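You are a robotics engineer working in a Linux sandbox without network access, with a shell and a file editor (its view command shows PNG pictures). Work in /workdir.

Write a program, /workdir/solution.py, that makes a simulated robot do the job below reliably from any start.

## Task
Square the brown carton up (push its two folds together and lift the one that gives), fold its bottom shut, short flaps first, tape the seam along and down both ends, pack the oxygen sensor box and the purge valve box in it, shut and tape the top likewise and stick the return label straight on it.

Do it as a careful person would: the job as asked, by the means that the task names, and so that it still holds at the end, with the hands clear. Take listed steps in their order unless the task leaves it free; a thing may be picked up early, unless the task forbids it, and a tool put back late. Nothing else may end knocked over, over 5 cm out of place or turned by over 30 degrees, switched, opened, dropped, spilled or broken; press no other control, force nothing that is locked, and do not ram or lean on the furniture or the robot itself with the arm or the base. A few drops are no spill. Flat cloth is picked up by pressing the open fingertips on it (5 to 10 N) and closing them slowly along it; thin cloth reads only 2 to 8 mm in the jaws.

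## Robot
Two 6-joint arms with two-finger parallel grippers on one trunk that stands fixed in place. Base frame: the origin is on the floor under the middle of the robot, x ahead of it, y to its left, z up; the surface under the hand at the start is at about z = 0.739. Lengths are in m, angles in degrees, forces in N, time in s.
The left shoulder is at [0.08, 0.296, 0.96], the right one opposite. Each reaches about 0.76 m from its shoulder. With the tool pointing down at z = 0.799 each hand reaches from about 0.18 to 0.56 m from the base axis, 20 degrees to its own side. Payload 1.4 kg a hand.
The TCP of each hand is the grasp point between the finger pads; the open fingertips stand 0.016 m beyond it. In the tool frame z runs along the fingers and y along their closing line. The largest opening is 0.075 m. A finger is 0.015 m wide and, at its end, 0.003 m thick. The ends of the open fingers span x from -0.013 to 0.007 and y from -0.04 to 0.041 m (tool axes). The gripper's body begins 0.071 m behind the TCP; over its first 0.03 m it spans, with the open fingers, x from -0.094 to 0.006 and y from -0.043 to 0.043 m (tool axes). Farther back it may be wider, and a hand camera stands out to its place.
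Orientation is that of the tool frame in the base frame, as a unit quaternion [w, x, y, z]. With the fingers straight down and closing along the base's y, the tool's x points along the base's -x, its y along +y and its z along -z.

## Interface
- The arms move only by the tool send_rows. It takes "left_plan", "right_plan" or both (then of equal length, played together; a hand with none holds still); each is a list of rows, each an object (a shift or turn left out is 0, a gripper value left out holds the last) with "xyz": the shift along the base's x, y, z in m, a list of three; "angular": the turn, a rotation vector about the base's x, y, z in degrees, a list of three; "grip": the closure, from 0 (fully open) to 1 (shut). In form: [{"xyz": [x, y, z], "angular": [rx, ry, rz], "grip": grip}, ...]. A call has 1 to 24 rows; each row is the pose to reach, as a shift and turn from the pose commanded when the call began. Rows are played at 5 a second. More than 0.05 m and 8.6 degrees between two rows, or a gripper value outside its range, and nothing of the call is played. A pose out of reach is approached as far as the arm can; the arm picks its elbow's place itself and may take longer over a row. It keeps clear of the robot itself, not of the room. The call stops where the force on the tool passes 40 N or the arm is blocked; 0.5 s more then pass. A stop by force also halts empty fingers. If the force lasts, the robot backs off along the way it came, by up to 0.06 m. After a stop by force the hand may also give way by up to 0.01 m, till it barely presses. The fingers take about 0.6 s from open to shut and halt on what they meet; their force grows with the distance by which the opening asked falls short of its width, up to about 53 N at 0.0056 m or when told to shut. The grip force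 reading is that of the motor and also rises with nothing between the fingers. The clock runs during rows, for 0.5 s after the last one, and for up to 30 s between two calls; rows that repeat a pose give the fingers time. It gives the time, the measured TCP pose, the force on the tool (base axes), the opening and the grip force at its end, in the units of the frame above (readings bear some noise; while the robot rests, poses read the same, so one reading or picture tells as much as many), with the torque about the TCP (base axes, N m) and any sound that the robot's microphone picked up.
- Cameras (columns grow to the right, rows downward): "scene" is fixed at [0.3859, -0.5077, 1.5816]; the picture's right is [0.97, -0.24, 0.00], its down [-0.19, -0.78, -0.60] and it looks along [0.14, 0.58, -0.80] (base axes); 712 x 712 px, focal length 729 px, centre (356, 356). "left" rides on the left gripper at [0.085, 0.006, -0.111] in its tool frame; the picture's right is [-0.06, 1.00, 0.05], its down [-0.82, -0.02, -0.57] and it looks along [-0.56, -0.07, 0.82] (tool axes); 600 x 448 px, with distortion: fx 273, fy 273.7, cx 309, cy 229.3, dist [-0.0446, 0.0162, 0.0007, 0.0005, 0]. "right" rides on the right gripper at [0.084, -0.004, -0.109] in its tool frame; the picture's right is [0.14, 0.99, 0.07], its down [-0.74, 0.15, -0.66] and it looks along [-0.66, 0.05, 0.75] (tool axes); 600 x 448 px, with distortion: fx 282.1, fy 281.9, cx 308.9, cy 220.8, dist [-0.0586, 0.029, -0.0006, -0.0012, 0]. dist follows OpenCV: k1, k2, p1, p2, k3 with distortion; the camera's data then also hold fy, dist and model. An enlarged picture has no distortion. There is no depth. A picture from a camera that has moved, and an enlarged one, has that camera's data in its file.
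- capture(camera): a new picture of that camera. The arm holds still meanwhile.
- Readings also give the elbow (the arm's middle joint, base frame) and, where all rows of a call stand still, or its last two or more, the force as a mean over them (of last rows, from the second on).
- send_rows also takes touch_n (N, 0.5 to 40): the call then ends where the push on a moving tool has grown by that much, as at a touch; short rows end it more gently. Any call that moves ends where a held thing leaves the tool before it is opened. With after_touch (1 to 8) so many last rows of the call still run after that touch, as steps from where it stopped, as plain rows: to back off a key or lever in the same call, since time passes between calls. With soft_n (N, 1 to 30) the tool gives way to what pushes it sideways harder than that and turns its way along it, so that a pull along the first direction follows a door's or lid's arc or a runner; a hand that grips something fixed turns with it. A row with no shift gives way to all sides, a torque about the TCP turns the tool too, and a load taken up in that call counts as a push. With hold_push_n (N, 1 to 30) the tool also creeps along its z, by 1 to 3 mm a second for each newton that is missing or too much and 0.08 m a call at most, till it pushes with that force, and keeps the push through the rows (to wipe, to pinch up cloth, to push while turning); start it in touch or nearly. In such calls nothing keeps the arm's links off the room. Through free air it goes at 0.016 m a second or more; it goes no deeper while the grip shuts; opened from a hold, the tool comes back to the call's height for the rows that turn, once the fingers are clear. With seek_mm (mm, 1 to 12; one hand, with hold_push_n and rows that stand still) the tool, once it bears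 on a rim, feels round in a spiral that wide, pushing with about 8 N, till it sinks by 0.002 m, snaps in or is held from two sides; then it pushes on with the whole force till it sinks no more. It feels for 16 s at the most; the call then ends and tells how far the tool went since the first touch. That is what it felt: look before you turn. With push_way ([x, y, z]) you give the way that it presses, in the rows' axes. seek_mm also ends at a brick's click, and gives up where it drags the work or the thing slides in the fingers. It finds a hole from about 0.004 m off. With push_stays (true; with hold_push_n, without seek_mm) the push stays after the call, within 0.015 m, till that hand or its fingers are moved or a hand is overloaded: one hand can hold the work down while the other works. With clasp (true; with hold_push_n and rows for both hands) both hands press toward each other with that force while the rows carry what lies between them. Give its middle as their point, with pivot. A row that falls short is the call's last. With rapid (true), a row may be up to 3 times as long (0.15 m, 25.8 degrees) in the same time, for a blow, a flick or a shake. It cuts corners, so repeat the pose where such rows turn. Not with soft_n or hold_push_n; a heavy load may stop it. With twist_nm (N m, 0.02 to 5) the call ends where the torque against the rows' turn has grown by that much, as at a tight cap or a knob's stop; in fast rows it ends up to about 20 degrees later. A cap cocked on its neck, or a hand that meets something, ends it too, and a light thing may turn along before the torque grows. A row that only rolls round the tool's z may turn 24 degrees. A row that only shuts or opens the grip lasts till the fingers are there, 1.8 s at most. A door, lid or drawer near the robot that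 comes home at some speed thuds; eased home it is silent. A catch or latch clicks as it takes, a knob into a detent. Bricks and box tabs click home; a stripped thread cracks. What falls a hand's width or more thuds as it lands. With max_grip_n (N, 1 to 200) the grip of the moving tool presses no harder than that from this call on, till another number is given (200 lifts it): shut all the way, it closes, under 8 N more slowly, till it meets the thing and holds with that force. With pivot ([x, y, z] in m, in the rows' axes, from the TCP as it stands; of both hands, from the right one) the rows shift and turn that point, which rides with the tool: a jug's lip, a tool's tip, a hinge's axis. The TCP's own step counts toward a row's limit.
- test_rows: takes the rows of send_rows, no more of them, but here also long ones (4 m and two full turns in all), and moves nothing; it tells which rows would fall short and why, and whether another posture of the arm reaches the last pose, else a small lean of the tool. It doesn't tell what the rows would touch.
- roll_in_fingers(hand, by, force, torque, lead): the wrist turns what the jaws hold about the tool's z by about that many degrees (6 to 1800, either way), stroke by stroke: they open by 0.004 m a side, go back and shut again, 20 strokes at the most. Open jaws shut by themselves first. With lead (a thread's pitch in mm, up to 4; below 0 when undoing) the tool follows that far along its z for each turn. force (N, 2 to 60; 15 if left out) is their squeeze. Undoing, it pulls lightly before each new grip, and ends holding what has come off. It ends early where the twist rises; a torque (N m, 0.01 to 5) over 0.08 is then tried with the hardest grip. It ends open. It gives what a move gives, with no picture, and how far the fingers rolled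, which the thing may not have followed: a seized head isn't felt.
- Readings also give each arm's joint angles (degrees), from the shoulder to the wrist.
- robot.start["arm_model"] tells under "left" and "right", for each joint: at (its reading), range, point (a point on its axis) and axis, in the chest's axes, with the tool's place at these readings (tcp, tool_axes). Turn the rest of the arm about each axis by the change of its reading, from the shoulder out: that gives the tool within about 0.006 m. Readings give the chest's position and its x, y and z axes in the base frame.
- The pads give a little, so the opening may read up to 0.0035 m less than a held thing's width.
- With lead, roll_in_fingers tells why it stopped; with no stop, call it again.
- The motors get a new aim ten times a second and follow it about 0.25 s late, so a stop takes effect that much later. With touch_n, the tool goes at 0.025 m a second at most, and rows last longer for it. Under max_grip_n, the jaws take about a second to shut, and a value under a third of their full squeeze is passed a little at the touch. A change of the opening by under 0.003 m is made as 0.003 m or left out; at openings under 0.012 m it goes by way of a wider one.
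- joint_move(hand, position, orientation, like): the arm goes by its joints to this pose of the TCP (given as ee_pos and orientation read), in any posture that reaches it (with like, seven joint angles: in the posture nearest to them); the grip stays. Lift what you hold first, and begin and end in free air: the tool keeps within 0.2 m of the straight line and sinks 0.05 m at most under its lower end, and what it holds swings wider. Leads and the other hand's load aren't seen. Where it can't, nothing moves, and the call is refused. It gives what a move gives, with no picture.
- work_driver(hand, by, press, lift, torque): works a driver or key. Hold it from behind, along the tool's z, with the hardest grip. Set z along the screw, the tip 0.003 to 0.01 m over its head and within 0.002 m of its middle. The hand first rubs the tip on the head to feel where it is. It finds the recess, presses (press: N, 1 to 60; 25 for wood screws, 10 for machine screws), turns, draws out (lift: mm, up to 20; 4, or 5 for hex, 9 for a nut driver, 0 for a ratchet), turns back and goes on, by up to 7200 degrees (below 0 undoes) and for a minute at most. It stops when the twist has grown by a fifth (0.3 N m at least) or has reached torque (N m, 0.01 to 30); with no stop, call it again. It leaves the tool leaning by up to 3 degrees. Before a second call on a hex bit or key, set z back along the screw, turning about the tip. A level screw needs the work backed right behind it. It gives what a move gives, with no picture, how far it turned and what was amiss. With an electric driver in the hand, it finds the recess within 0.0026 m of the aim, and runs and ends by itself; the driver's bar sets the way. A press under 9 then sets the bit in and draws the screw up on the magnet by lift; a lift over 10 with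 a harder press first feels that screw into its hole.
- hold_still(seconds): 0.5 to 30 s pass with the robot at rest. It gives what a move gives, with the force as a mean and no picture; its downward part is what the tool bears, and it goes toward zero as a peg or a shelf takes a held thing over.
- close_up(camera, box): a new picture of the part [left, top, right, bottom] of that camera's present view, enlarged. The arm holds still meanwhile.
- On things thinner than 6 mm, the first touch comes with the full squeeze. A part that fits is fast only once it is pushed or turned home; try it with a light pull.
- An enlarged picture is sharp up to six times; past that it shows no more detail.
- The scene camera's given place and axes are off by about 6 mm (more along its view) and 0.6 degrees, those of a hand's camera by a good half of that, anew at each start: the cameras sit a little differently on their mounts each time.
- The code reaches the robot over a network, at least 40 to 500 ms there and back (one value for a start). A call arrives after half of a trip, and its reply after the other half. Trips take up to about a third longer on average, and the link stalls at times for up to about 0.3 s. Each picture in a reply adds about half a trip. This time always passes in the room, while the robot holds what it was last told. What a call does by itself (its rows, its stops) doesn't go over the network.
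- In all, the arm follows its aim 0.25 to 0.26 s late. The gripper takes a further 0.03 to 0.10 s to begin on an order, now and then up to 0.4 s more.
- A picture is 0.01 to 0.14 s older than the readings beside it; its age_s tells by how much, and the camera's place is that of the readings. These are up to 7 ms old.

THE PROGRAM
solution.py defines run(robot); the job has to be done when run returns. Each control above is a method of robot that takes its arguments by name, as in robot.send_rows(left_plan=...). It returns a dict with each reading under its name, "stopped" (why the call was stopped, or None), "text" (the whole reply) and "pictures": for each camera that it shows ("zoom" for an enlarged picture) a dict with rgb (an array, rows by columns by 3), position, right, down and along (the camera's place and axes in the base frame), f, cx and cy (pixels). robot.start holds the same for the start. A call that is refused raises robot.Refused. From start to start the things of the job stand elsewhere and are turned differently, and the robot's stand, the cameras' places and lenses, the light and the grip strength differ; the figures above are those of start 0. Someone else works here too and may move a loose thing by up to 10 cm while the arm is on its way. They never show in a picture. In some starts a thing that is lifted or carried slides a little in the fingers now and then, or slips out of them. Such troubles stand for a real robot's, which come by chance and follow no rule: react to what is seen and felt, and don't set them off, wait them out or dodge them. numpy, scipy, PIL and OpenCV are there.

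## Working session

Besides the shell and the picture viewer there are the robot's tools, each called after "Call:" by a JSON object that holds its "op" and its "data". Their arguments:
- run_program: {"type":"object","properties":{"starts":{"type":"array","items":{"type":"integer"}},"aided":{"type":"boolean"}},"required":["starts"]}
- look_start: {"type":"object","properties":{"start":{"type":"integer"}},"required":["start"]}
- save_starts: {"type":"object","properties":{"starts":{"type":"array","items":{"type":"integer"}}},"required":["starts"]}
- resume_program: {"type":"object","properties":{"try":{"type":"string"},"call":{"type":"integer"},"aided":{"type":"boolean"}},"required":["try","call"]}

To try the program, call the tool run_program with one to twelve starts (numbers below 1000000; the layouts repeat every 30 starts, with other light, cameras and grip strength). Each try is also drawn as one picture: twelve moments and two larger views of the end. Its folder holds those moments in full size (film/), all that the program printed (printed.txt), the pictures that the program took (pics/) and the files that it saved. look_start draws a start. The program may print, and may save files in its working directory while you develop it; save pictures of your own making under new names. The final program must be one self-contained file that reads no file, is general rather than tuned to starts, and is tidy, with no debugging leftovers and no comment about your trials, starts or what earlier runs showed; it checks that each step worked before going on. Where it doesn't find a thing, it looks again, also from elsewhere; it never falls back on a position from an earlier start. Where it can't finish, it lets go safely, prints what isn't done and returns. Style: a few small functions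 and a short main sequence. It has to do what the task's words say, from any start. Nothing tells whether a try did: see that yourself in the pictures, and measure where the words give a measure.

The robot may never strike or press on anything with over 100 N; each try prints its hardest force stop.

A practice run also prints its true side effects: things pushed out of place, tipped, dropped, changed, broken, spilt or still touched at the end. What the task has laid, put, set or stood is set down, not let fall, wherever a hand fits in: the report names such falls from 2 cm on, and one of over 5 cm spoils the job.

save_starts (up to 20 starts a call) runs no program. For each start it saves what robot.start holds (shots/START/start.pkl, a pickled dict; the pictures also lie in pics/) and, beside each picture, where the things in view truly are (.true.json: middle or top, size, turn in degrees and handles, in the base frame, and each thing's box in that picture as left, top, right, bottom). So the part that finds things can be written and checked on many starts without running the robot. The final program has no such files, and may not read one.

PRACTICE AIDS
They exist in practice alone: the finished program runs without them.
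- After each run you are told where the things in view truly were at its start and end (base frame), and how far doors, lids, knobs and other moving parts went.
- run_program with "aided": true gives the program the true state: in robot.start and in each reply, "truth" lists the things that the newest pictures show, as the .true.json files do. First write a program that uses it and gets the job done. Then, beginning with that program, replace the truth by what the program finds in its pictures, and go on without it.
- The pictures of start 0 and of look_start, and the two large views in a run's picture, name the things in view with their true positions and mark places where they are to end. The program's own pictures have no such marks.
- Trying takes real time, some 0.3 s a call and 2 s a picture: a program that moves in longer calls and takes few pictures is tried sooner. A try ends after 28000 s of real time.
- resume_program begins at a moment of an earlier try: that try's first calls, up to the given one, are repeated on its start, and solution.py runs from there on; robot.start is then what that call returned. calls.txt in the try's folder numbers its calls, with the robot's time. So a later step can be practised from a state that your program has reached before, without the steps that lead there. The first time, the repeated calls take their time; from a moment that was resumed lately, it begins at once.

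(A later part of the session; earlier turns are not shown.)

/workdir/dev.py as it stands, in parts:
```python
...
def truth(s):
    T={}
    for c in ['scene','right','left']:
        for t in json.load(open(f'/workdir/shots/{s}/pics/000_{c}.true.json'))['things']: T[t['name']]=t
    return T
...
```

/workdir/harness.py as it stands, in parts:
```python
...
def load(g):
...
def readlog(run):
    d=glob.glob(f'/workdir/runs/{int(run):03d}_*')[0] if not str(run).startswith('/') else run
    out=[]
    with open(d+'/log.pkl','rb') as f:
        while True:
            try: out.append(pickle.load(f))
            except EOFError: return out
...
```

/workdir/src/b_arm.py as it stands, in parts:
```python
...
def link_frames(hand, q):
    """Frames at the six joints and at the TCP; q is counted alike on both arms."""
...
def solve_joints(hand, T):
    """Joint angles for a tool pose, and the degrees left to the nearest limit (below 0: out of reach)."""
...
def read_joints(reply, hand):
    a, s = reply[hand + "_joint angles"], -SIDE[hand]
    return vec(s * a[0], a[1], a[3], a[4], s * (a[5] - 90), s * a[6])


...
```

Call:
{"op": "run_program", "data": {"starts": [0,16], "aided": true}}

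```text
start 0: the program ran to its end; ended at 227 s after 140 calls; force stops 0; side effects: none; picture: runs/015_start0/film.png
truly, at the start (base frame, m): brown carton middle [0.465, -0.003, 0.741], turned -92.0 degrees; oxygen sensor box middle [0.473, 0.309, 0.757], turned 55.0 degrees; brown carton inside top [0.42, -0.001, 0.827], turned -92.0 degrees; purge valve box middle [0.351, 0.18, 0.76], turned -25.0 degrees; return label middle [0.58, 0.249, 0.814], turned -88.0 degrees; brown carton front bottom flap middle [0.371, 0.001, 0.741], turned to 0.0 degrees (shut 90.0, open 0.0); brown carton left bottom flap middle [0.376, 0.036, 0.748], turned to 0.0 degrees (shut 90.0, open 0.0); brown carton back bottom flap middle [0.364, -0.168, 0.751], turned to 0.0 degrees (shut 90.0, open 0.0); brown carton right bottom flap middle [0.366, -0.204, 0.744], turned to -0.0 degrees (shut 90.0, open 0.0); brown carton left wall middle [0.466, 0.033, 0.748], turned to 2.0 degrees (shut 90.0, open 0.0); brown carton back wall middle [0.458, -0.172, 0.751], turned to 178.0 degrees (shut 90.0, open 0.0); brown carton right wall middle [0.456, -0.208, 0.744], turned to 2.0 degrees (shut 90.0, open 0.0); brown carton left top flap middle [0.556, 0.029, 0.748], turned to 0.0 degrees (shut 90.0, open 0.0); brown carton front top flap middle [0.558, -0.006, 0.741], turned to 0.0 degrees (shut 90.0, open 0.0); brown carton back top flap middle [0.551, -0.176, 0.751], turned to 0.0 degrees (shut 90.0, open 0.0); label feeder middle [0.606, 0.25, 0.776], turned -88.0 degrees
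truly, at the end (base frame, m): brown carton middle [0.465, -0.003, 0.741], turned -92.0 degrees; oxygen sensor box middle [0.473, 0.309, 0.757], turned 55.0 degrees; brown carton inside top [0.42, -0.001, 0.827], turned -92.0 degrees; purge valve box middle [0.351, 0.18, 0.76], turned -25.0 degrees; return label middle [0.58, 0.249, 0.814], turned -88.0 degrees; red tape gun middle [0.543, -0.431, 0.768], turned 33.0 degrees; brown carton right bottom flap middle [0.366, -0.204, 0.744], turned to -0.0 degrees (shut 90.0, open 0.0); brown carton right wall middle [0.456, -0.208, 0.744], turned to 2.0 degrees (shut 90.0, open 0.0); brown carton back bottom flap middle [0.364, -0.168, 0.751], turned to 0.0 degrees (shut 90.0, open 0.0); brown carton back wall middle [0.458, -0.172, 0.751], turned to 178.0 degrees (shut 90.0, open 0.0); label feeder middle [0.606, 0.25, 0.776], turned -88.0 degrees; brown carton right top flap middle [0.546, -0.211, 0.744], turned to -0.0 degrees (shut 90.0, open 0.0)
truly, parts that move: brown carton front bottom flap turns from 90 (shut) to 0 (open) degrees: 0 at the start, 0 to 0 on the way, 0 at the end; brown carton left bottom flap turns from 90 (shut) to 0 (open) degrees: 0 at the start, 0 to 0 on the way, 0 at the end; brown carton back bottom flap turns from 90 (shut) to 0 (open) degrees: 0 at the start, 0 to 0 on the way, 0 at the end; brown carton right bottom flap turns from 90 (shut) to 0 (open) degrees: -0 at the start, -0 to -0 on the way, -0 at the end; brown carton left wall turns from 90 (shut) to 0 (open) degrees: 2 at the start, 2 to 2 on the way, 2 at the end; brown carton back wall turns from 90 (shut) to 0 (open) degrees: 178 at the start, 178 to 178 on the way, 178 at the end; brown carton right wall turns from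 90 (shut) to 0 (open) degrees: 2 at the start, 2 to 2 on the way, 2 at the end; brown carton left top flap turns from 90 (shut) to 0 (open) degrees: 0 at the start, 0 to 0 on the way, 0 at the end

start 16: the program ran to its end; ended at 257 s after 140 calls; force stops 0; side effects: none; picture: runs/015_start16/film.png
truly, at the start (base frame, m): brown carton middle [0.414, -0.117, 0.745], turned -79.0 degrees; oxygen sensor box middle [0.334, 0.272, 0.76], turned 105.0 degrees; brown carton inside top [0.37, -0.125, 0.832], turned -79.0 degrees; purge valve box middle [0.339, 0.112, 0.763], turned -79.0 degrees; return label middle [0.539, 0.187, 0.819], turned -70.0 degrees; brown carton left bottom flap middle [0.319, -0.099, 0.752], turned to 0.0 degrees (shut 90.0, open 0.0); brown carton front bottom flap middle [0.322, -0.134, 0.745], turned to 0.0 degrees (shut 90.0, open 0.0); brown carton left wall middle [0.408, -0.082, 0.752], turned to 2.0 degrees (shut 90.0, open 0.0); brown carton left top flap middle [0.496, -0.066, 0.752], turned to 0.0 degrees (shut 90.0, open 0.0); brown carton back bottom flap middle [0.353, -0.301, 0.755], turned to 0.0 degrees (shut 90.0, open 0.0); brown carton front top flap middle [0.506, -0.099, 0.745], turned to 0.0 degrees (shut 90.0, open 0.0); label feeder middle [0.563, 0.196, 0.781], turned -70.0 degrees; brown carton back wall middle [0.446, -0.284, 0.755], turned to 178.0 degrees (shut 90.0, open 0.0); brown carton right bottom flap middle [0.364, -0.335, 0.748], turned to -0.0 degrees (shut 90.0, open 0.0); brown carton right wall middle [0.452, -0.318, 0.748], turned to 2.0 degrees (shut 90.0, open 0.0); brown carton back top flap middle [0.538, -0.266, 0.755], turned to 0.0 degrees (shut 90.0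, open 0.0)
truly, at the end (base frame, m): brown carton middle [0.414, -0.117, 0.745], turned -79.0 degrees; oxygen sensor box middle [0.334, 0.272, 0.76], turned 105.0 degrees; brown carton inside top [0.37, -0.125, 0.832], turned -79.0 degrees; purge valve box middle [0.339, 0.112, 0.763], turned -79.0 degrees; return label middle [0.539, 0.187, 0.819], turned -70.0 degrees; brown carton right bottom flap middle [0.364, -0.335, 0.748], turned to -0.0 degrees (shut 90.0, open 0.0); red tape gun middle [0.501, -0.504, 0.772], turned 53.0 degrees; brown carton back bottom flap middle [0.353, -0.301, 0.755], turned to 0.0 degrees (shut 90.0, open 0.0); brown carton right wall middle [0.452, -0.318, 0.748], turned to 2.0 degrees (shut 90.0, open 0.0); brown carton back wall middle [0.446, -0.284, 0.755], turned to 178.0 degrees (shut 90.0, open 0.0); brown carton right top flap middle [0.541, -0.301, 0.748], turned to -0.0 degrees (shut 90.0, open 0.0); brown carton back top flap middle [0.538, -0.266, 0.755], turned to 0.0 degrees (shut 90.0, open 0.0); brown carton front bottom flap middle [0.322, -0.134, 0.745], turned to 0.0 degrees (shut 90.0, open 0.0); label feeder middle [0.563, 0.196, 0.781], turned -70.0 degrees; brown carton left bottom flap middle [0.319, -0.099, 0.752], turned to 0.0 degrees (shut 90.0, open 0.0)
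truly, parts that move: brown carton left bottom flap turns from 90 (shut) to 0 (open) degrees: 0 at the start, 0 to 0 on the way, 0 at the end; brown carton front bottom flap turns from 90 (shut) to 0 (open) degrees: 0 at the start, 0 to 0 on the way, 0 at the end; brown carton left wall turns from 90 (shut) to 0 (open) degrees: 2 at the start, 2 to 2 on the way, 2 at the end; brown carton left top flap turns from 90 (shut) to 0 (open) degrees: 0 at the start, 0 to 0 on the way, 0 at the end; brown carton back bottom flap turns from 90 (shut) to 0 (open) degrees: 0 at the start, 0 to 0 on the way, 0 at the end; brown carton front top flap turns from 90 (shut) to 0 (open) degrees: 0 at the start, 0 to 0 on the way, 0 at the end; brown carton back wall turns from 90 (shut) to 0 (open) degrees: 178 at the start, 178 to 178 on the way, 178 at the end; brown carton right bottom flap turns from 90 (shut) to 0 (open) degrees: -0 at the start, -0 to -0 on the way, -0 at the end
```

```bash
cd /workdir; cat > tmp/sysid.py <<'E'
import sys; sys.path.insert(0,'/workdir')
import harness; harness.load(globals())
def jac(h,q):
    F=link_frames(h,q); ax=[Z,Y,Y,Y,-Z,X]; p=F[-1][:3,3]
    return np.array([np.r_[np.cross(f[:3,:3]@a,p-f[:3,3]),f[:3,:3]@a] for f,a in zip(F,ax)]).T
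for run in (15,16):
  L=[l for l in harness.readlog(run) if 'left_ee_pos' in l['reply']]
  for h in HANDS:
    E=[];S=[];G=[];TAU=[];drift=[]
    for a,b in zip(L,L[1:]):
        qa=solve_joints(h,a['aimed'][h])[0];qb=solve_joints(h,b['aimed'][h])[0]
        qr=read_joints(b['reply'],h)
        if b['name']=='hold_still': drift.append(qr-read_joints(a['reply'],h))
        if np.abs(qa-qb).min()<1.5: continue
        J=jac(h,qr)
        E.append(qr-qb);S.append(np.sign(qb-qa));G.append(J[2]);TAU.append(J.T@np.r_[b['reply'][h+'_wrist_force'],b['reply'][h+'_wrist_torque']])
    E,S,G,TAU=map(np.array,(E,S,G,TAU))
    print(run,h,len(E),'drift',np.abs(drift).max(0))
    for j in range(6):
        M=np.c_[S[:,j],G[:,j],S[:,j]*abs(G[:,j]),np.ones(len(E))]; x=np.linalg.lstsq(M,E[:,j],rcond=None)[0]
        k=np.polyfit(np.radians(E[:,j]),TAU[:,j],1)
        print('  j',j+1,x.round(2),'res',(E[:,j]-M@x).std().round(2),'meanfric',(E[:,j]*S[:,j]).mean().round(2),'kp',k.round(2))
E
python3 tmp/sysid.py
```

```text
15 left 40 drift [0.1 0.  0.  0.1 0.  0.1]
  j 1 [-0.27  0.    0.    0.02] res 0.09 meanfric -0.27 kp [29.28 -0.02]
  j 2 [-0.08 -0.35 -1.61 -0.02] res 0.13 meanfric -0.77 kp [22.18  0.  ]
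  j 3 [-0.08  0.57 -1.26  0.28] res 0.17 meanfric -0.5 kp [83.58 -0.12]
  j 4 [-0.31  0.16 -1.61  0.  ] res 0.2 meanfric -0.48 kp [1.17 0.07]
  j 5 [-0.43 -1.81  0.63  0.06] res 0.13 meanfric -0.42 kp [ 0.21 -0.02]
  j 6 [-0.54  2.47  0.58  0.03] res 0.15 meanfric -0.52 kp [ 4.15 -0.01]
15 right 41 drift [0.  0.1 0.  0.1 0.  0. ]
  j 1 [-0.23  0.    0.   -0.05] res 0.1 meanfric -0.23 kp [31.38  0.03]
  j 2 [ 0.35 -0.12 -2.92  0.06] res 0.2 meanfric -0.7 kp [-1.06  0.14]
  j 3 [-0.1  -0.91 -1.58 -0.16] res 0.26 meanfric -0.53 kp [65.59  0.02]
  j 4 [-0.37  1.81 -0.45  0.12] res 0.24 meanfric -0.37 kp [-33.49   0.1 ]
  j 5 [-0.41 -0.61 -2.09 -0.03] res 0.14 meanfric -0.56 kp [4.53 0.01]
  j 6 [-0.35 -2.02 -1.11 -0.07] res 0.18 meanfric -0.37 kp [4.51 0.01]Traceback (most recent call last):
  File "/workdir/tmp/sysid.py", line 7, in <module>
    L=[l for l in harness.readlog(run) if 'left_ee_pos' in l['reply']]
                  ~~~~~~~~~~~~~~~^^^^^
  File "/workdir/harness.py", line 36, in readlog
    d=glob.glob(f'/workdir/runs/{int(run):03d}_*')[0] if not str(run).startswith('/') else run
      ~~~~~~~~~~~~~~~~~~~~~~~~~~~~~~~~~~~~~~~~~~~~^^^
IndexError: list index out of range
```

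```bash
cd /workdir && ls && cat src/a_geom.py src/b_arm.py harness.py && cat solution.py
```

```text
__pycache__
dev.py
harness.py
pics
runs
sheet.py
shots
solution.py
src
start0
tmp
v.sh
import numpy as np
import cv2
from scipy.optimize import least_squares
from scipy.spatial.transform import Rotation

HANDS = ("left", "right")
X, Y, Z = np.eye(3)


class Failed(Exception):
    """A step of the job could not be done."""


# ------------------------------------------------------------------ geometry

def vec(*values):
    return np.array(values, float)


def unit(v):
    return np.asarray(v, float) / np.linalg.norm(v)


def rot(axis, degrees):
    return Rotation.from_rotvec(unit(axis) * np.radians(degrees)).as_matrix()


def turn_of(R):
    return np.degrees(Rotation.from_matrix(R).as_rotvec())


def from_turn(turn):
    return Rotation.from_rotvec(np.radians(turn)).as_matrix()


def pose(p=(0, 0, 0), R=np.eye(3)):
    T = np.eye(4)
    T[:3, :3], T[:3, 3] = R, p
    return T


def inv(T):
    return pose(-T[:3, :3].T @ T[:3, 3], T[:3, :3].T)


def apply(T, points):
    return np.asarray(points, float) @ T[:3, :3].T + T[:3, 3]


def shifted(T, shift):
    return pose(T[:3, 3] + shift, T[:3, :3])


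def blend(A, B, share):
    turn = turn_of(B[:3, :3] @ A[:3, :3].T)
    return pose(A[:3, 3] + share * (B[:3, 3] - A[:3, 3]), from_turn(share * turn) @ A[:3, :3])


def aim(fingers, camera_side):
    """Tool axes with z along `fingers` and x as near to `camera_side` as that allows."""
    z = unit(fingers)
    y = unit(np.cross(z, camera_side))
    return np.column_stack([np.cross(y, z), y, z])


def heading(v):
    return np.degrees(np.arctan2(v[1], v[0]))


def wrap(degrees, period=360.0):
    return (degrees + period / 2) % period - period / 2


def sind(degrees):
    return np.sin(np.radians(degrees))


def cosd(degrees):
    return np.cos(np.radians(degrees))


# ---------------------------------------------------------------- kinematics

SIDE = {"left": 1.0, "right": -1.0}
SHOULDER_AHEAD, UPPER_ARM, FOREARM, WRIST_LINK = 0.02, 0.264, vec(0.245, 0, 0.06), 0.074
WRIST_TO_TCP = vec(0.044, 0, 0.1663)
TOOL_AT_ZERO = np.column_stack([-Z, Y, X])
JOINT_LOW, JOINT_HIGH = vec(-148, -88, 2, -88, -88, -118), vec(173, 118, 175, 88, 88, 118)


def arm_foot(hand):
    return vec(0.06, 0.3 * SIDE[hand], 0.96)


def link_frames(hand, q):
    """Frames at the six joints and at the TCP; q is counted alike on both arms."""
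    frames = [pose(arm_foot(hand), rot(Z, q[0]))]
    for shift, axis, angle in ((SHOULDER_AHEAD * X, Y, q[1]), (UPPER_ARM * Z, Y, q[2] - 90),
                               (FOREARM, Y, q[3]), (WRIST_LINK * X, -Z, q[4]), (0 * X, X, q[5])):
        frames.append(frames[-1] @ pose(shift, rot(axis, angle)))
    frames.append(frames[-1] @ pose(TOOL_AT_ZERO @ WRIST_TO_TCP, TOOL_AT_ZERO))
    return frames


def solve_joints(hand, T):
    """Joint angles for a tool pose, and the degrees left to the nearest limit (below 0: out of reach)."""
    wrist = apply(T, -WRIST_TO_TCP) - arm_foot(hand)
    yaw = heading(wrist)
    R = rot(Z, -yaw) @ T[:3, :3] @ TOOL_AT_ZERO.T
    pitch = np.degrees(np.arctan2(-R[2, 0], R[0, 0]))
    pitch += 360 * (pitch < -120)
    swing = -np.degrees(np.arcsin(np.clip(R[1, 0], -1, 1)))
    rest = (rot(Y, pitch) @ rot(-Z, swing)).T @ R
    roll = np.degrees(np.arctan2(rest[2, 1], rest[1, 1]))
    out = np.hypot(*wrist[:2]) - SHOULDER_AHEAD - WRIST_LINK * cosd(pitch)
    up = wrist[2] + WRIST_LINK * sind(pitch)
    span, fore = np.hypot(out, up), np.linalg.norm(FOREARM)
    bend = np.degrees(np.arccos(np.clip((span ** 2 - UPPER_ARM ** 2 - fore ** 2) / (2 * UPPER_ARM * fore), -1, 1)))
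    lean = np.degrees(np.arctan2(out, up) - np.arctan2(fore * sind(bend), UPPER_ARM + fore * cosd(bend)))
    elbow = bend + np.degrees(np.arctan2(FOREARM[2], FOREARM[0]))
    q = vec(yaw, lean, elbow, pitch + 90 - lean - elbow, swing, roll)
    stretch = (UPPER_ARM + fore - 0.002 - span) * 500
    return q, min(np.min(q - JOINT_LOW), np.min(JOINT_HIGH - q), stretch)


def within_reach(hand, T):
    """The pose itself, or the nearest one that keeps the joints off their limits."""
    q, spare = solve_joints(hand, T)
    if spare >= 1:
        return T
    low, high = np.maximum(JOINT_LOW + 1.5, vec(-180, -180, 29, -180, -180, -180)), JOINT_HIGH - 1.5

    def miss(joints):
        got = link_frames(hand, joints)[-1]
        return np.r_[1000 * (got[:3, 3] - T[:3, 3]), 0.5 * turn_of(got[:3, :3] @ T[:3, :3].T)]

    return link_frames(hand, least_squares(miss, np.clip(q, low + 1, high - 1), bounds=(low, high), xtol=1e-4).x)[-1]


def read_joints(reply, hand):
    a, s = reply[hand + "_joint angles"], -SIDE[hand]
    return vec(s * a[0], a[1], a[3], a[4], s * (a[5] - 90), s * a[6])


def read_pose(reply, hand):
    w, x, y, z = reply[hand + "_orientation"]
    return pose(reply[hand + "_ee_pos"], Rotation.from_quat([x, y, z, w]).as_matrix())


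# -------------------------------------------------------------------- motion

def difference(T, origin):
    return np.r_[T[:3, 3] - origin[:3, 3], turn_of(T[:3, :3] @ origin[:3, :3].T)]


def too_long(step):
    return np.linalg.norm(step[:3]) > 0.0495 or np.linalg.norm(step[3:]) > 8.55


class Arms:
    """Moves the hands through absolute poses and keeps the last readings."""

    def __init__(self, robot):
        self.robot, self.reply = robot, robot.start
        self.aimed = {hand: read_pose(self.reply, hand) for hand in HANDS}

    def at(self, hand):
        return read_pose(self.reply, hand)

    def force(self, hand):
        return np.array(self.reply[hand + "_wrist_force"])

    def width(self, hand):
        return self.reply[hand + "_grip_width"]

    def send(self, paths, grips=None, **options):
        """Plays poses (a list for each hand) row by row; gives the reason if that was stopped."""
        waiting = [{hand: within_reach(hand, T) for hand, T in zip(paths, row)} for row in zip(*paths.values())]
        while waiting:
            origin, plans = dict(self.aimed), {hand: [] for hand in paths}
            last = {hand: np.zeros(6) for hand in paths}
            while waiting and all(len(rows) < 24 and np.linalg.norm(last[hand][3:]) < 160
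                                  for hand, rows in plans.items()):
                row = {hand: difference(T, origin[hand]) for hand, T in waiting[0].items()}
                if any(too_long(row[hand] - last[hand]) for hand in paths):
                    waiting.insert(0, {hand: blend(self.aimed[hand], T, 0.5) for hand, T in waiting[0].items()})
                    continue
                self.aimed.update(waiting.pop(0))
                last = row
                for hand, step in row.items():
                    closure = {"grip": float(grips[hand])} if grips and hand in grips else {}
                    plans[hand].append({"xyz": step[:3].tolist(), "angular": step[3:].tolist(), **closure})
            self.reply = self.robot.send_rows(**{hand + "_plan": rows for hand, rows in plans.items()}, **options)
            stopped = self.reply["stopped"] or ("out of reach" if "out of reach" in self.reply["text"] else None)
            if stopped:
                self.aimed.update({hand: self.at(hand) for hand in paths})
                return stopped
        return None

    def move(self, speed=0.15, spin=40.0, grips=None, left=None, right=None, **options):
        """Moves one hand or both through poses, in straight lines and in step with each other."""
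        goals = {hand: [goal] if isinstance(goal, np.ndarray) else list(goal)
                 for hand, goal in zip(HANDS, (left, right)) if goal is not None}
        paths = {hand: [self.aimed[hand]] for hand in goals}
        for k in range(max(len(goal) for goal in goals.values())):
            legs = {hand: (paths[hand][-1], goal[min(k, len(goal) - 1)]) for hand, goal in goals.items()}
            seconds = max(max(np.linalg.norm(B[:3, 3] - A[:3, 3]) / speed,
                              np.linalg.norm(turn_of(B[:3, :3] @ A[:3, :3].T)) / spin) for A, B in legs.values())
            steps = max(1, int(np.ceil(5 * seconds - 1e-6)))
            for hand, (A, B) in legs.items():
                paths[hand] += [blend(A, B, (i + 1) / steps) for i in range(steps)]
        return self.send({hand: path[1:] for hand, path in paths.items()}, grips, **options)

    def swing(self, grips=None, **goals):
        """Goes to poses through free air, turning all joints evenly."""
        ends = {hand: [solve_joints(hand, T)[0] for T in (self.aimed[hand], goal)] for hand, goal in goals.items()}
        steps = max(2, int(max(np.abs(b - a).max() for a, b in ends.values()) / 15) + 1)
        return self.move(0.24, 42, grips, **{
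            hand: [link_frames(hand, a + (b - a) * i / steps)[-1] for i in range(1, steps)] + [goals[hand]]
            for hand, (a, b) in ends.items()})

    def grip(self, hand, closure, **options):
        self.send({hand: [self.aimed[hand]]}, {hand: closure}, **options)
        return self.width(hand)
"""development harness: logs calls, lets experiments resume."""
import os,sys,glob,pickle,time,json,numpy as np
np.set_printoptions(precision=3,suppress=True,linewidth=160)
def load(g):
    for f in sorted(glob.glob('/workdir/src/*.py')): exec(compile(open(f).read(),f,'exec'),g)
    wr=g['within_reach']
    def within_reach(hand,T):
        U=wr(hand,T)
        if U is not T:
            d=np.linalg.norm(U[:3,3]-T[:3,3]); a=np.linalg.norm(g['turn_of'](U[:3,:3]@T[:3,:3].T))
            if (d>0.003 or a>8) and g.get('_last')!=(hand,LOG[0].n): g['_last']=(hand,LOG[0].n); print(f'  clamp {hand} {d*1000:.0f}mm {a:.0f}deg',g['solve_joints'](hand,T)[0].round())
        return U
    g['within_reach']=within_reach
LOG=[None]
class Log:
    def __init__(s,robot,n0=0):
        s.r=robot; s.start=robot.start; s.Refused=robot.Refused; s.n=n0; s.f=open('log.pkl','ab'); s.truth={}; s.t0=time.time()
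        s.note(robot.start); s.hook=None; s.A=None; LOG[0]=s
    def note(s,r):
        t=r.get('truth') if isinstance(r,dict) else None
        if t:
            s.fresh={x['name']:x for x in (t['things'] if isinstance(t,dict) else t)}
            s.truth.update(s.fresh)
    def __getattr__(s,name):
        fn=getattr(s.r,name)
        def call(**k):
            t=time.time(); r=fn(**k); s.n+=1; s.note(r)
            pickle.dump(dict(n=s.n,aimed=dict(s.A.aimed) if s.A else None,name=name,args=k,dt=time.time()-t,reply={a:b for a,b in r.items() if a!='pictures'},pics=list(r.get('pictures',{}))),s.f); s.f.flush()
            if r.get('stopped'): print(f'[{s.n}] STOPPED',r['stopped'][:150])
            for key in r:
                if 'reach' in key or 'clear' in key: print(f'[{s.n}]',key,r[key])
            if s.hook: s.hook(name,r)
            return r
        return call
def readlog(run):
    d=glob.glob(f'/workdir/runs/{int(run):03d}_*')[0] if not str(run).startswith('/') else run
    out=[]
    with open(d+'/log.pkl','rb') as f:
        while True:
            try: out.append(pickle.load(f))
            except EOFError: return out
def state(R,tag='',cam='scene'):
    if cam: R.capture(camera=cam)
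    T=R.fresh; c=T.get('brown carton',{})
    w=[(180-T['brown carton back wall']['now']) if 'back' in n else T[n]['now'] for n in T if n.endswith('wall')]
    f=lambda e:' '.join(f"{n[0].upper()}{T['brown carton %s %s flap'%(n,e)]['now']:.0f}" if 'brown carton %s %s flap'%(n,e) in T else n[0]+'?' for n in ('left','right','front','back'))
    print(f'[{R.n}] {tag}: c',c.get('centre'),'yaw',c.get('yaw'),'tilt',c.get('tilt'),'wall',w[:1],'bot',f('bottom'),'top',f('top'))
def save(R,**k): pickle.dump(k,open(f'state_{R.n}.pkl','wb'))
def restore(run,n):
    return pickle.load(open(glob.glob(f'/workdir/runs/{int(run):03d}_*')[0]+f'/state_{n}.pkl','rb'))

def begin(robot,g,run=None,n=0):
    R=Log(robot,n)
    if run and 'left_ee_pos' not in R.start: R.start=[l['reply'] for l in readlog(run) if l['n']<=n and 'left_ee_pos' in l['reply']][-1]
    A=g['Arms'](R); R.A=A
    if run:
        L=[l for l in readlog(run) if l['n']<=n]
        for l in L: R.note(l['reply'])
        R.note(robot.start)
        A.aimed=L[-1]['aimed']
    return R,A
import sys; sys.path.insert(0,'/workdir')
import harness,dev; harness.load(globals()); from harness import state
def run(robot):
    R,A=harness.begin(robot,globals())
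    c=R.truth['brown carton']; C=pose([*c['centre'][:2],c['foot_top_z'][0]],rot(Z,c['yaw']))
    rng=np.random.default_rng(0)
    park={h:link_frames(h,vec(40*SIDE[h],0,110,50,0,0))[-1] for h in HANDS}
    A.swing(grips=dict(left=1,right=1),**park)
    for h in HANDS:
        n=0
        while n<14:
            P=apply(C,[rng.uniform(-0.15,0.3),rng.uniform(-0.1,0.12),rng.uniform(0.08,0.33)])
            T=pose(P,aim([rng.uniform(-0.2,1.5),rng.uniform(-1,1),-1],[-1,rng.uniform(-3,3),0]))
            q,m=solve_joints(h,T)
            cam=apply(T,[0.085,0,-0.11]); d=T[:3,:3]@vec(-0.1,0,1); hit=apply(inv(C),cam+d*(C[2,3]-cam[2])/d[2])
            if m<12 or abs(hit[0]-0.08)>0.12 or abs(hit[1])>0.07 or cam[2]<C[2,3]+0.17: continue
            n+=1; A.swing(**{h:T}); R.capture(camera=h)
            dq=rng.choice([-1,1],6)*3.0
            A.move(speed=0.05,**{h:link_frames(h,q+dq)[-1]})
            if n%3==0: R.capture(camera=h)
            A.move(speed=0.05,**{h:link_frames(h,q-dq/3)[-1]})
            if n%3==0: R.capture(camera=h); A.reply=R.hold_still(seconds=3)
        A.swing(**{h:park[h]})
    R.capture(camera='scene')
```

```bash
cd /workdir && cat dev.py sheet.py v.sh && ls runs tmp && python3 -c "
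import json,glob
f=sorted(glob.glob('shots/0/pics/*.true.json'))
print(f)
for x in f[-1:]:
    print(json.dumps(json.load(open(x)),indent=None)[:5000])
"
```

```text
import json,pickle,numpy as np,cv2
def truth(s):
    T={}
    for c in ['scene','right','left']:
        for t in json.load(open(f'/workdir/shots/{s}/pics/000_{c}.true.json'))['things']: T[t['name']]=t
    return T
def start(s): return pickle.load(open(f'/workdir/shots/{s}/start.pkl','rb'))
def loadpic(path):
    p=json.load(open(path[:-4]+'.json'))
    p={k:(np.array(v) if isinstance(v,list) else v) for k,v in p.items()}
    p['rgb']=cv2.imread(path)[:,:,::-1].copy()
    return p
def project(p,P):
    d=np.asarray(P,float)-p['position']
    z=d@p['along']; z=np.where(z>1e-3,z,np.nan)
    x=d@p['right']/z; y=d@p['down']/z
    if 'dist' in p:
        k1,k2,p1,p2,k3=p['dist']; r=x*x+y*y; g=1+k1*r+k2*r*r+k3*r**3
        x,y=x*g+2*p1*x*y+p2*(r+2*x*x),y*g+p1*(r+2*y*y)+2*p2*x*y
    return np.stack([p['cx']+p['f']*x,p['cy']+p.get('fy',p['f'])*y],-1)
def topview(p,z,x0=0.0,x1=1.0,y0=-0.9,y1=0.6,res=0.003):
    X,Y=np.meshgrid(np.arange(x1,x0,-res),np.arange(y1,y0,-res),indexing='ij')
    uv=np.nan_to_num(project(p,np.stack([X,Y,np.full_like(X,z)],-1)),nan=-9).astype(np.float32)-0.5
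    return cv2.remap(p['rgb'],uv[...,0],uv[...,1],cv2.INTER_LINEAR)
import sys
from PIL import Image, ImageDraw
def sheet(files,out,cols=3,w=None,label=True):
    ims=[Image.open(f).convert('RGB') for f in files]
    if w: ims=[i.resize((w,int(i.height*w/i.width)),Image.LANCZOS) for i in ims]
    W=max(i.width for i in ims);H=max(i.height for i in ims)
    rows=(len(ims)+cols-1)//cols
    S=Image.new('RGB',(W*min(cols,len(ims)),H*rows))
    for k,i in enumerate(ims):
        if label:
            d=ImageDraw.Draw(i); d.rectangle([0,0,110,12],fill=(0,0,0)); d.text((2,0),files[k].split('/')[-1][:-4],fill=(255,255,0))
        S.paste(i,(W*(k%cols),H*(k//cols)))
    S.save(out)
if __name__=='__main__':
    sheet(sys.argv[3:],'tmp/s.png',int(sys.argv[1]),int(sys.argv[2]) or None)
#!/bin/bash
# v.sh cols width [pattern]: contact sheet of the newest run's pictures
d=$(ls -d runs/*/ | tail -1)
python3 sheet.py $1 $2 $(ls $d/pics/*.png | grep -v /000_ | grep -E "${3:-.}")
runs:
002_start7
003_start18
004_start18
005_start0
006_start0
007_start0
008_start12
009_start12
010_start16
011_start16
012_start16
013_start16
014_start16
015_start0
015_start16

tmp:
s.png
sheet0.png
sheet12.png
sheet18.png
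sheet6.png
sysid.py
['shots/0/pics/000_left.true.json', 'shots/0/pics/000_right.true.json', 'shots/0/pics/000_scene.true.json']
{"time_s": 0.0, "things": [{"name": "brown carton", "centre": [0.465, -0.003, 0.741], "size": [0.24, 0.101, 0.004], "yaw": -92.0, "tilt": 0, "foot_top_z": [0.739, 0.742]}, {"name": "oxygen sensor box", "centre": [0.473, 0.309, 0.757], "size": [0.122, 0.043, 0.037], "yaw": 55.0, "tilt": 0, "foot_top_z": [0.739, 0.776], "box": [254, 217, 312, 291]}, {"name": "brown carton inside", "top": [0.42, -0.001, 0.827], "size": [0.228, 0.158], "yaw": -92.0}, {"name": "purge valve box", "centre": [0.351, 0.18, 0.76], "size": [0.087, 0.051, 0.043], "yaw": -25.0, "tilt": 0, "foot_top_z": [0.739, 0.782], "box": [209, 305, 253, 356]}, {"name": "return label", "centre": [0.58, 0.249, 0.814], "size": [0.076, 0.114, 0.0], "yaw": -88.0, "tilt": 0, "foot_top_z": [0.813, 0.815], "box": [316, 218, 404, 268]}, {"name": "brown carton front bottom flap", "centre": [0.371, 0.001, 0.741], "handles": [[0.338, 0.042, 0.741]], "moves": "turns", "axis": [0.04, 1.0, 0.0], "pivot": [0.414, 0.0, 0.741], "now": 0.0, "shut_open": [90.0, 0.0], "box": [214, 386, 289, 474]}, {"name": "brown carton left bottom flap", "centre": [0.376, 0.036, 0.748], "handles": [[0.34, 0.01, 0.749]], "moves": "turns", "axis": [-0.04, -1.0, 0.03], "pivot": [0.419, 0.034, 0.748], "now": 0.0, "shut_open": [90.0, 0.0], "box": [216, 360, 292, 470]}, {"name": "brown carton back bottom flap", "centre": [0.364, -0.168, 0.751], "handles": [[0.328, -0.206, 0.751]], "moves": "turns", "axis": [-0.04, -1.0, 0.0], "pivot": [0.407, -0.17, 0.751], "now": 0.0, "shut_open": [90.0, 0.0], "box": [222, 462, 320, 665]}, {"name": "brown carton right bottom flap", "centre": [0.366, -0.204, 0.744], "handles": [[0.333, -0.175, 0.743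]], "moves": "turns", "axis": [0.04, 1.0, -0.03], "pivot": [0.41, -0.205, 0.744], "now": -0.0, "shut_open": [90.0, 0.0], "box": [246, 649, 319, 666]}, {"name": "brown carton left wall", "centre": [0.466, 0.033, 0.748], "moves": "turns", "axis": [-1.0, 0.04, 0.0], "pivot": [0.463, -0.052, 0.749], "now": 2.0, "shut_open": [90.0, 0.0], "box": [274, 347, 364, 459]}, {"name": "brown carton back wall", "centre": [0.458, -0.172, 0.751], "moves": "turns", "axis": [-1.0, 0.04, 0.0], "pivot": [0.453, -0.292, 0.749], "now": 178.0, "shut_open": [90.0, 0.0], "box": [288, 445, 412, 653]}, {"name": "brown carton right wall", "centre": [0.456, -0.208, 0.744], "moves": "turns", "axis": [-1.0, 0.04, 0.0], "pivot": [0.46, -0.122, 0.742], "now": 2.0, "shut_open": [90.0, 0.0], "box": [325, 634, 408, 653]}, {"name": "brown carton left top flap", "centre": [0.556, 0.029, 0.748], "handles": [[0.591, 0.027, 0.748]], "moves": "turns", "axis": [0.04, 1.0, -0.03], "pivot": [0.513, 0.031, 0.748], "now": 0.0, "shut_open": [90.0, 0.0], "box": [340, 339, 427, 445]}, {"name": "brown carton front top flap", "centre": [0.558, -0.006, 0.741], "handles": [[0.593, -0.008, 0.741]], "moves": "turns", "axis": [-0.04, -1.0, 0.0], "pivot": [0.515, -0.005, 0.741], "now": 0.0, "shut_open": [90.0, 0.0], "box": [366, 341, 429, 448]}, {"name": "brown carton back top flap", "centre": [0.551, -0.176, 0.751], "handles": [[0.586, -0.178, 0.751]], "moves": "turns", "axis": [0.04, 1.0, 0.0], "pivot": [0.508, -0.174, 0.751], "now": 0.0, "shut_open": [90.0, 0.0], "box": [367, 436, 485, 629]}, {"name": "label feeder", "centre": [0.606, 0.25, 0.776], "size": [0.12, 0.118, 0.075], "yaw": -88.0, "tilt": 0, "foot_top_z": [0.739, 0.814], "box": [329, 207, 426, 307]}]}
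```

View /workdir/start0/pics/000_scene.png

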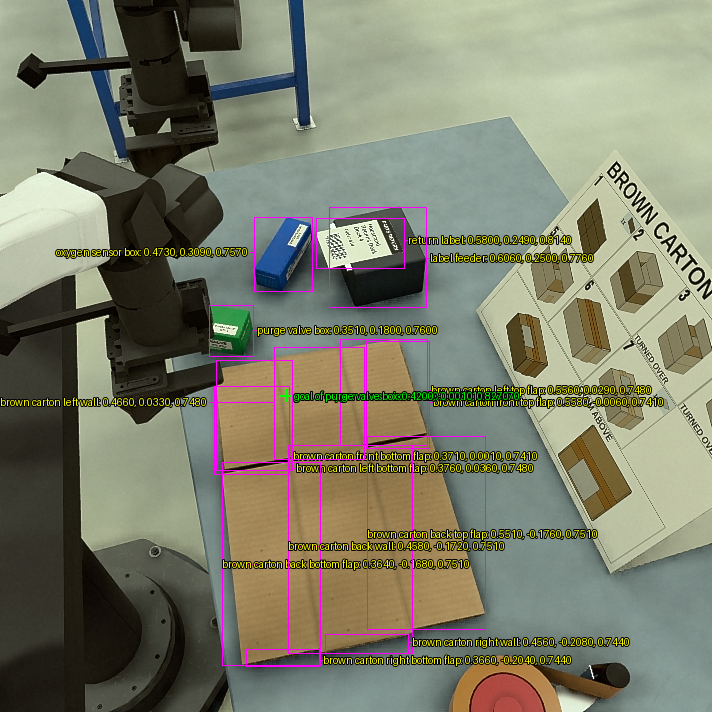

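```bash
cd /workdir && python3 -c "
import dev,json
for s in (0,7,16):
    T=dev.truth(s)
    for n,t in T.items():
        if 'carton' not in n: print(s,json.dumps({k:v for k,v in t.items() if k!='box'}))
"; cat runs/014_start16/printed.txt | tail -30; ls runs/015_start0 runs/015_start0/pics | head -80
```

```text
0 {"name": "oxygen sensor box", "centre": [0.473, 0.309, 0.757], "size": [0.122, 0.043, 0.037], "yaw": 55.0, "tilt": 0, "foot_top_z": [0.739, 0.776]}
0 {"name": "purge valve box", "centre": [0.351, 0.18, 0.76], "size": [0.087, 0.051, 0.043], "yaw": -25.0, "tilt": 0, "foot_top_z": [0.739, 0.782]}
0 {"name": "return label", "centre": [0.58, 0.249, 0.814], "size": [0.076, 0.114, 0.0], "yaw": -88.0, "tilt": 0, "foot_top_z": [0.813, 0.815]}
0 {"name": "label feeder", "centre": [0.606, 0.25, 0.776], "size": [0.12, 0.118, 0.075], "yaw": -88.0, "tilt": 0, "foot_top_z": [0.739, 0.814]}
7 {"name": "oxygen sensor box", "centre": [0.453, 0.028, 0.768], "size": [0.12, 0.042, 0.036], "yaw": 77.0, "tilt": 0, "foot_top_z": [0.749, 0.786]}
7 {"name": "purge valve box", "centre": [0.466, 0.194, 0.771], "size": [0.085, 0.05, 0.042], "yaw": -139.0, "tilt": 0, "foot_top_z": [0.749, 0.792]}
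7 {"name": "return label", "centre": [0.629, 0.07, 0.825], "size": [0.076, 0.114, 0.0], "yaw": -112.0, "tilt": 0, "foot_top_z": [0.824, 0.825]}
7 {"name": "label feeder", "centre": [0.653, 0.06, 0.787], "size": [0.12, 0.118, 0.075], "yaw": -112.0, "tilt": 0, "foot_top_z": [0.749, 0.824]}
16 {"name": "oxygen sensor box", "centre": [0.334, 0.272, 0.76], "size": [0.112, 0.039, 0.034], "yaw": 105.0, "tilt": 0, "foot_top_z": [0.743, 0.777]}
16 {"name": "purge valve box", "centre": [0.339, 0.112, 0.763], "size": [0.079, 0.047, 0.039], "yaw": -79.0, "tilt": 0, "foot_top_z": [0.743, 0.783]}
16 {"name": "return label", "centre": [0.539, 0.187, 0.819], "size": [0.076, 0.114, 0.0], "yaw": -70.0, "tilt": 0, "foot_top_z": [0.818, 0.819]}
16 {"name": "label feeder", "centre": [0.563, 0.196, 0.781], "size": [0.12, 0.118, 0.075], "yaw": -70.0, "tilt": 0, "foot_top_z": [0.743, 0.818]}
[3] left hand out of reach, approached as far as the arm can row 5 (row 5: the arm would meet the other arm; short by 0.008 m and 9.0 degrees)
[ 0.017 -0.158  0.027] [-1.1  6.7  0.4]
[4] left hand out of reach, approached as far as the arm can row 1 (row 1: the arm would meet the other arm; short by 0.006 m and 5.0 degrees)
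[ 0.017 -0.158  0.027]
[5] left hand out of reach, approached as far as the arm can row 1 (row 1: the arm would meet the other arm; short by 0.005 m and 2.0 degrees)
[ 0.017 -0.158  0.027]
[6] left hand out of reach, approached as far as the arm can row 1 (row 1: the arm would meet the other arm; short by 0.005 m and 2.0 degrees)
[ 0.017 -0.158  0.027]
[7] left hand out of reach, approached as far as the arm can row 1 (row 1: the arm would meet the other arm; short by 0.005 m and 1.0 degrees)
[ 0.017 -0.158  0.026] [-1.3  7.9  0.9]
[ 0.02  -0.138  0.003] [-7.6  3.7  8. ]
[ 0.276 -0.042  0.004]
[13] 10: c None yaw None tilt None wall [2.0] bot L0 R-0 F0 B0 top L0 R-0 F0 B0
[ 2.6 -2.1 -1.6]
[15] 20: c [0.417, -0.098, 0.745] yaw -81.0 tilt 0 wall [2.0] bot L0 R-0 F0 B0 top l? R-0 F0 B0
[ 1.7 -1.6 -1.3]
[17] 40: c [0.417, -0.098, 0.745] yaw -81.0 tilt 0 wall [2.0] bot L0 R-0 F0 B0 top l? R-0 F0 B0
[ 3.1 -1.6 -0.7]
[18] 60: c [0.417, -0.098, 0.745] yaw -81.0 tilt 0 wall [2.0] bot L0 R-0 F0 B0 top l? R-0 F0 B0
[ 2.5 -1.   0.1]
[19] 75: c [0.417, -0.098, 0.745] yaw -81.0 tilt 0 wall [2.0] bot L0 R-0 F0 B0 top L0 R-0 F0 B0
[ 4.9 -1.6  1.3]
[21] 90: c [0.417, -0.098, 0.745] yaw -81.0 tilt 0 wall [2.0] bot L0 R-0 F0 B0 top L0 R-0 F0 B0
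[3.  0.1 0.6]
  clamp right 0mm 8deg [-22.  67.  14. 110. -25. -34.]
[23] released: c [0.417, -0.098, 0.745] yaw -81.0 tilt 0 wall [2.0] bot L0 R-0 F0 B0 top L0 R-0 F0 b?
[24] 5s: c [0.417, -0.098, 0.745] yaw -81.0 tilt 0 wall [2.0] bot L0 R-0 F0 B0 top L0 R-0 F0 b?
runs/015_start0:
calls.txt
film
film.png
log.pkl
pics
printed.txt
solution.py

runs/015_start0/pics:
000_left.json
000_left.png
000_right.json
000_right.png
000_scene.json
000_scene.png
004_left.json
004_left.png
009_left.json
009_left.png
014_left.json
014_left.png
016_left.json
016_left.png
018_left.json
018_left.png
022_left.json
022_left.png
027_left.json
027_left.png
033_left.json
033_left.png
035_left.json
035_left.png
037_left.json
037_left.png
041_left.json
041_left.png
046_left.json
046_left.png
051_left.json
051_left.png
054_left.json
054_left.png
056_left.json
056_left.png
060_left.json
060_left.png
065_left.json
065_left.png
071_left.json
071_left.png
073_left.json
073_left.png
075_left.json
075_left.png
079_left.json
079_left.png
084_left.json
084_left.png
091_right.json
091_right.png
096_right.json
096_right.png
100_right.json
100_right.png
103_right.json
103_right.png
105_right.json
105_right.png
109_right.json
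109_right.png
113_right.json
113_right.png
118_right.json
118_right.png
120_right.json
120_right.png
122_right.json
122_right.png
```

```bash
cd /workdir && python3 sheet.py 3 500 runs/015_start0/pics/{004_left,022_left,060_left,091_right}.png $(ls runs/015_start16/pics/*.png | sed -n '5p;30p') && cat runs/015_start0/pics/004_left.json
```

```text
{"position": [0.3395, 0.1971, 0.9625], "right": [0.8588, 0.4437, 0.256], "down": [-0.091, -0.3595, 0.9287], "along": [0.5042, -0.8209, -0.2684], "f": 273.0, "cx": 309.0, "cy": 229.3, "fy": 273.7, "dist": [-0.0446, 0.0162, 0.0007, 0.0005, 0], "model": "radial", "age_s": 0.088}
```

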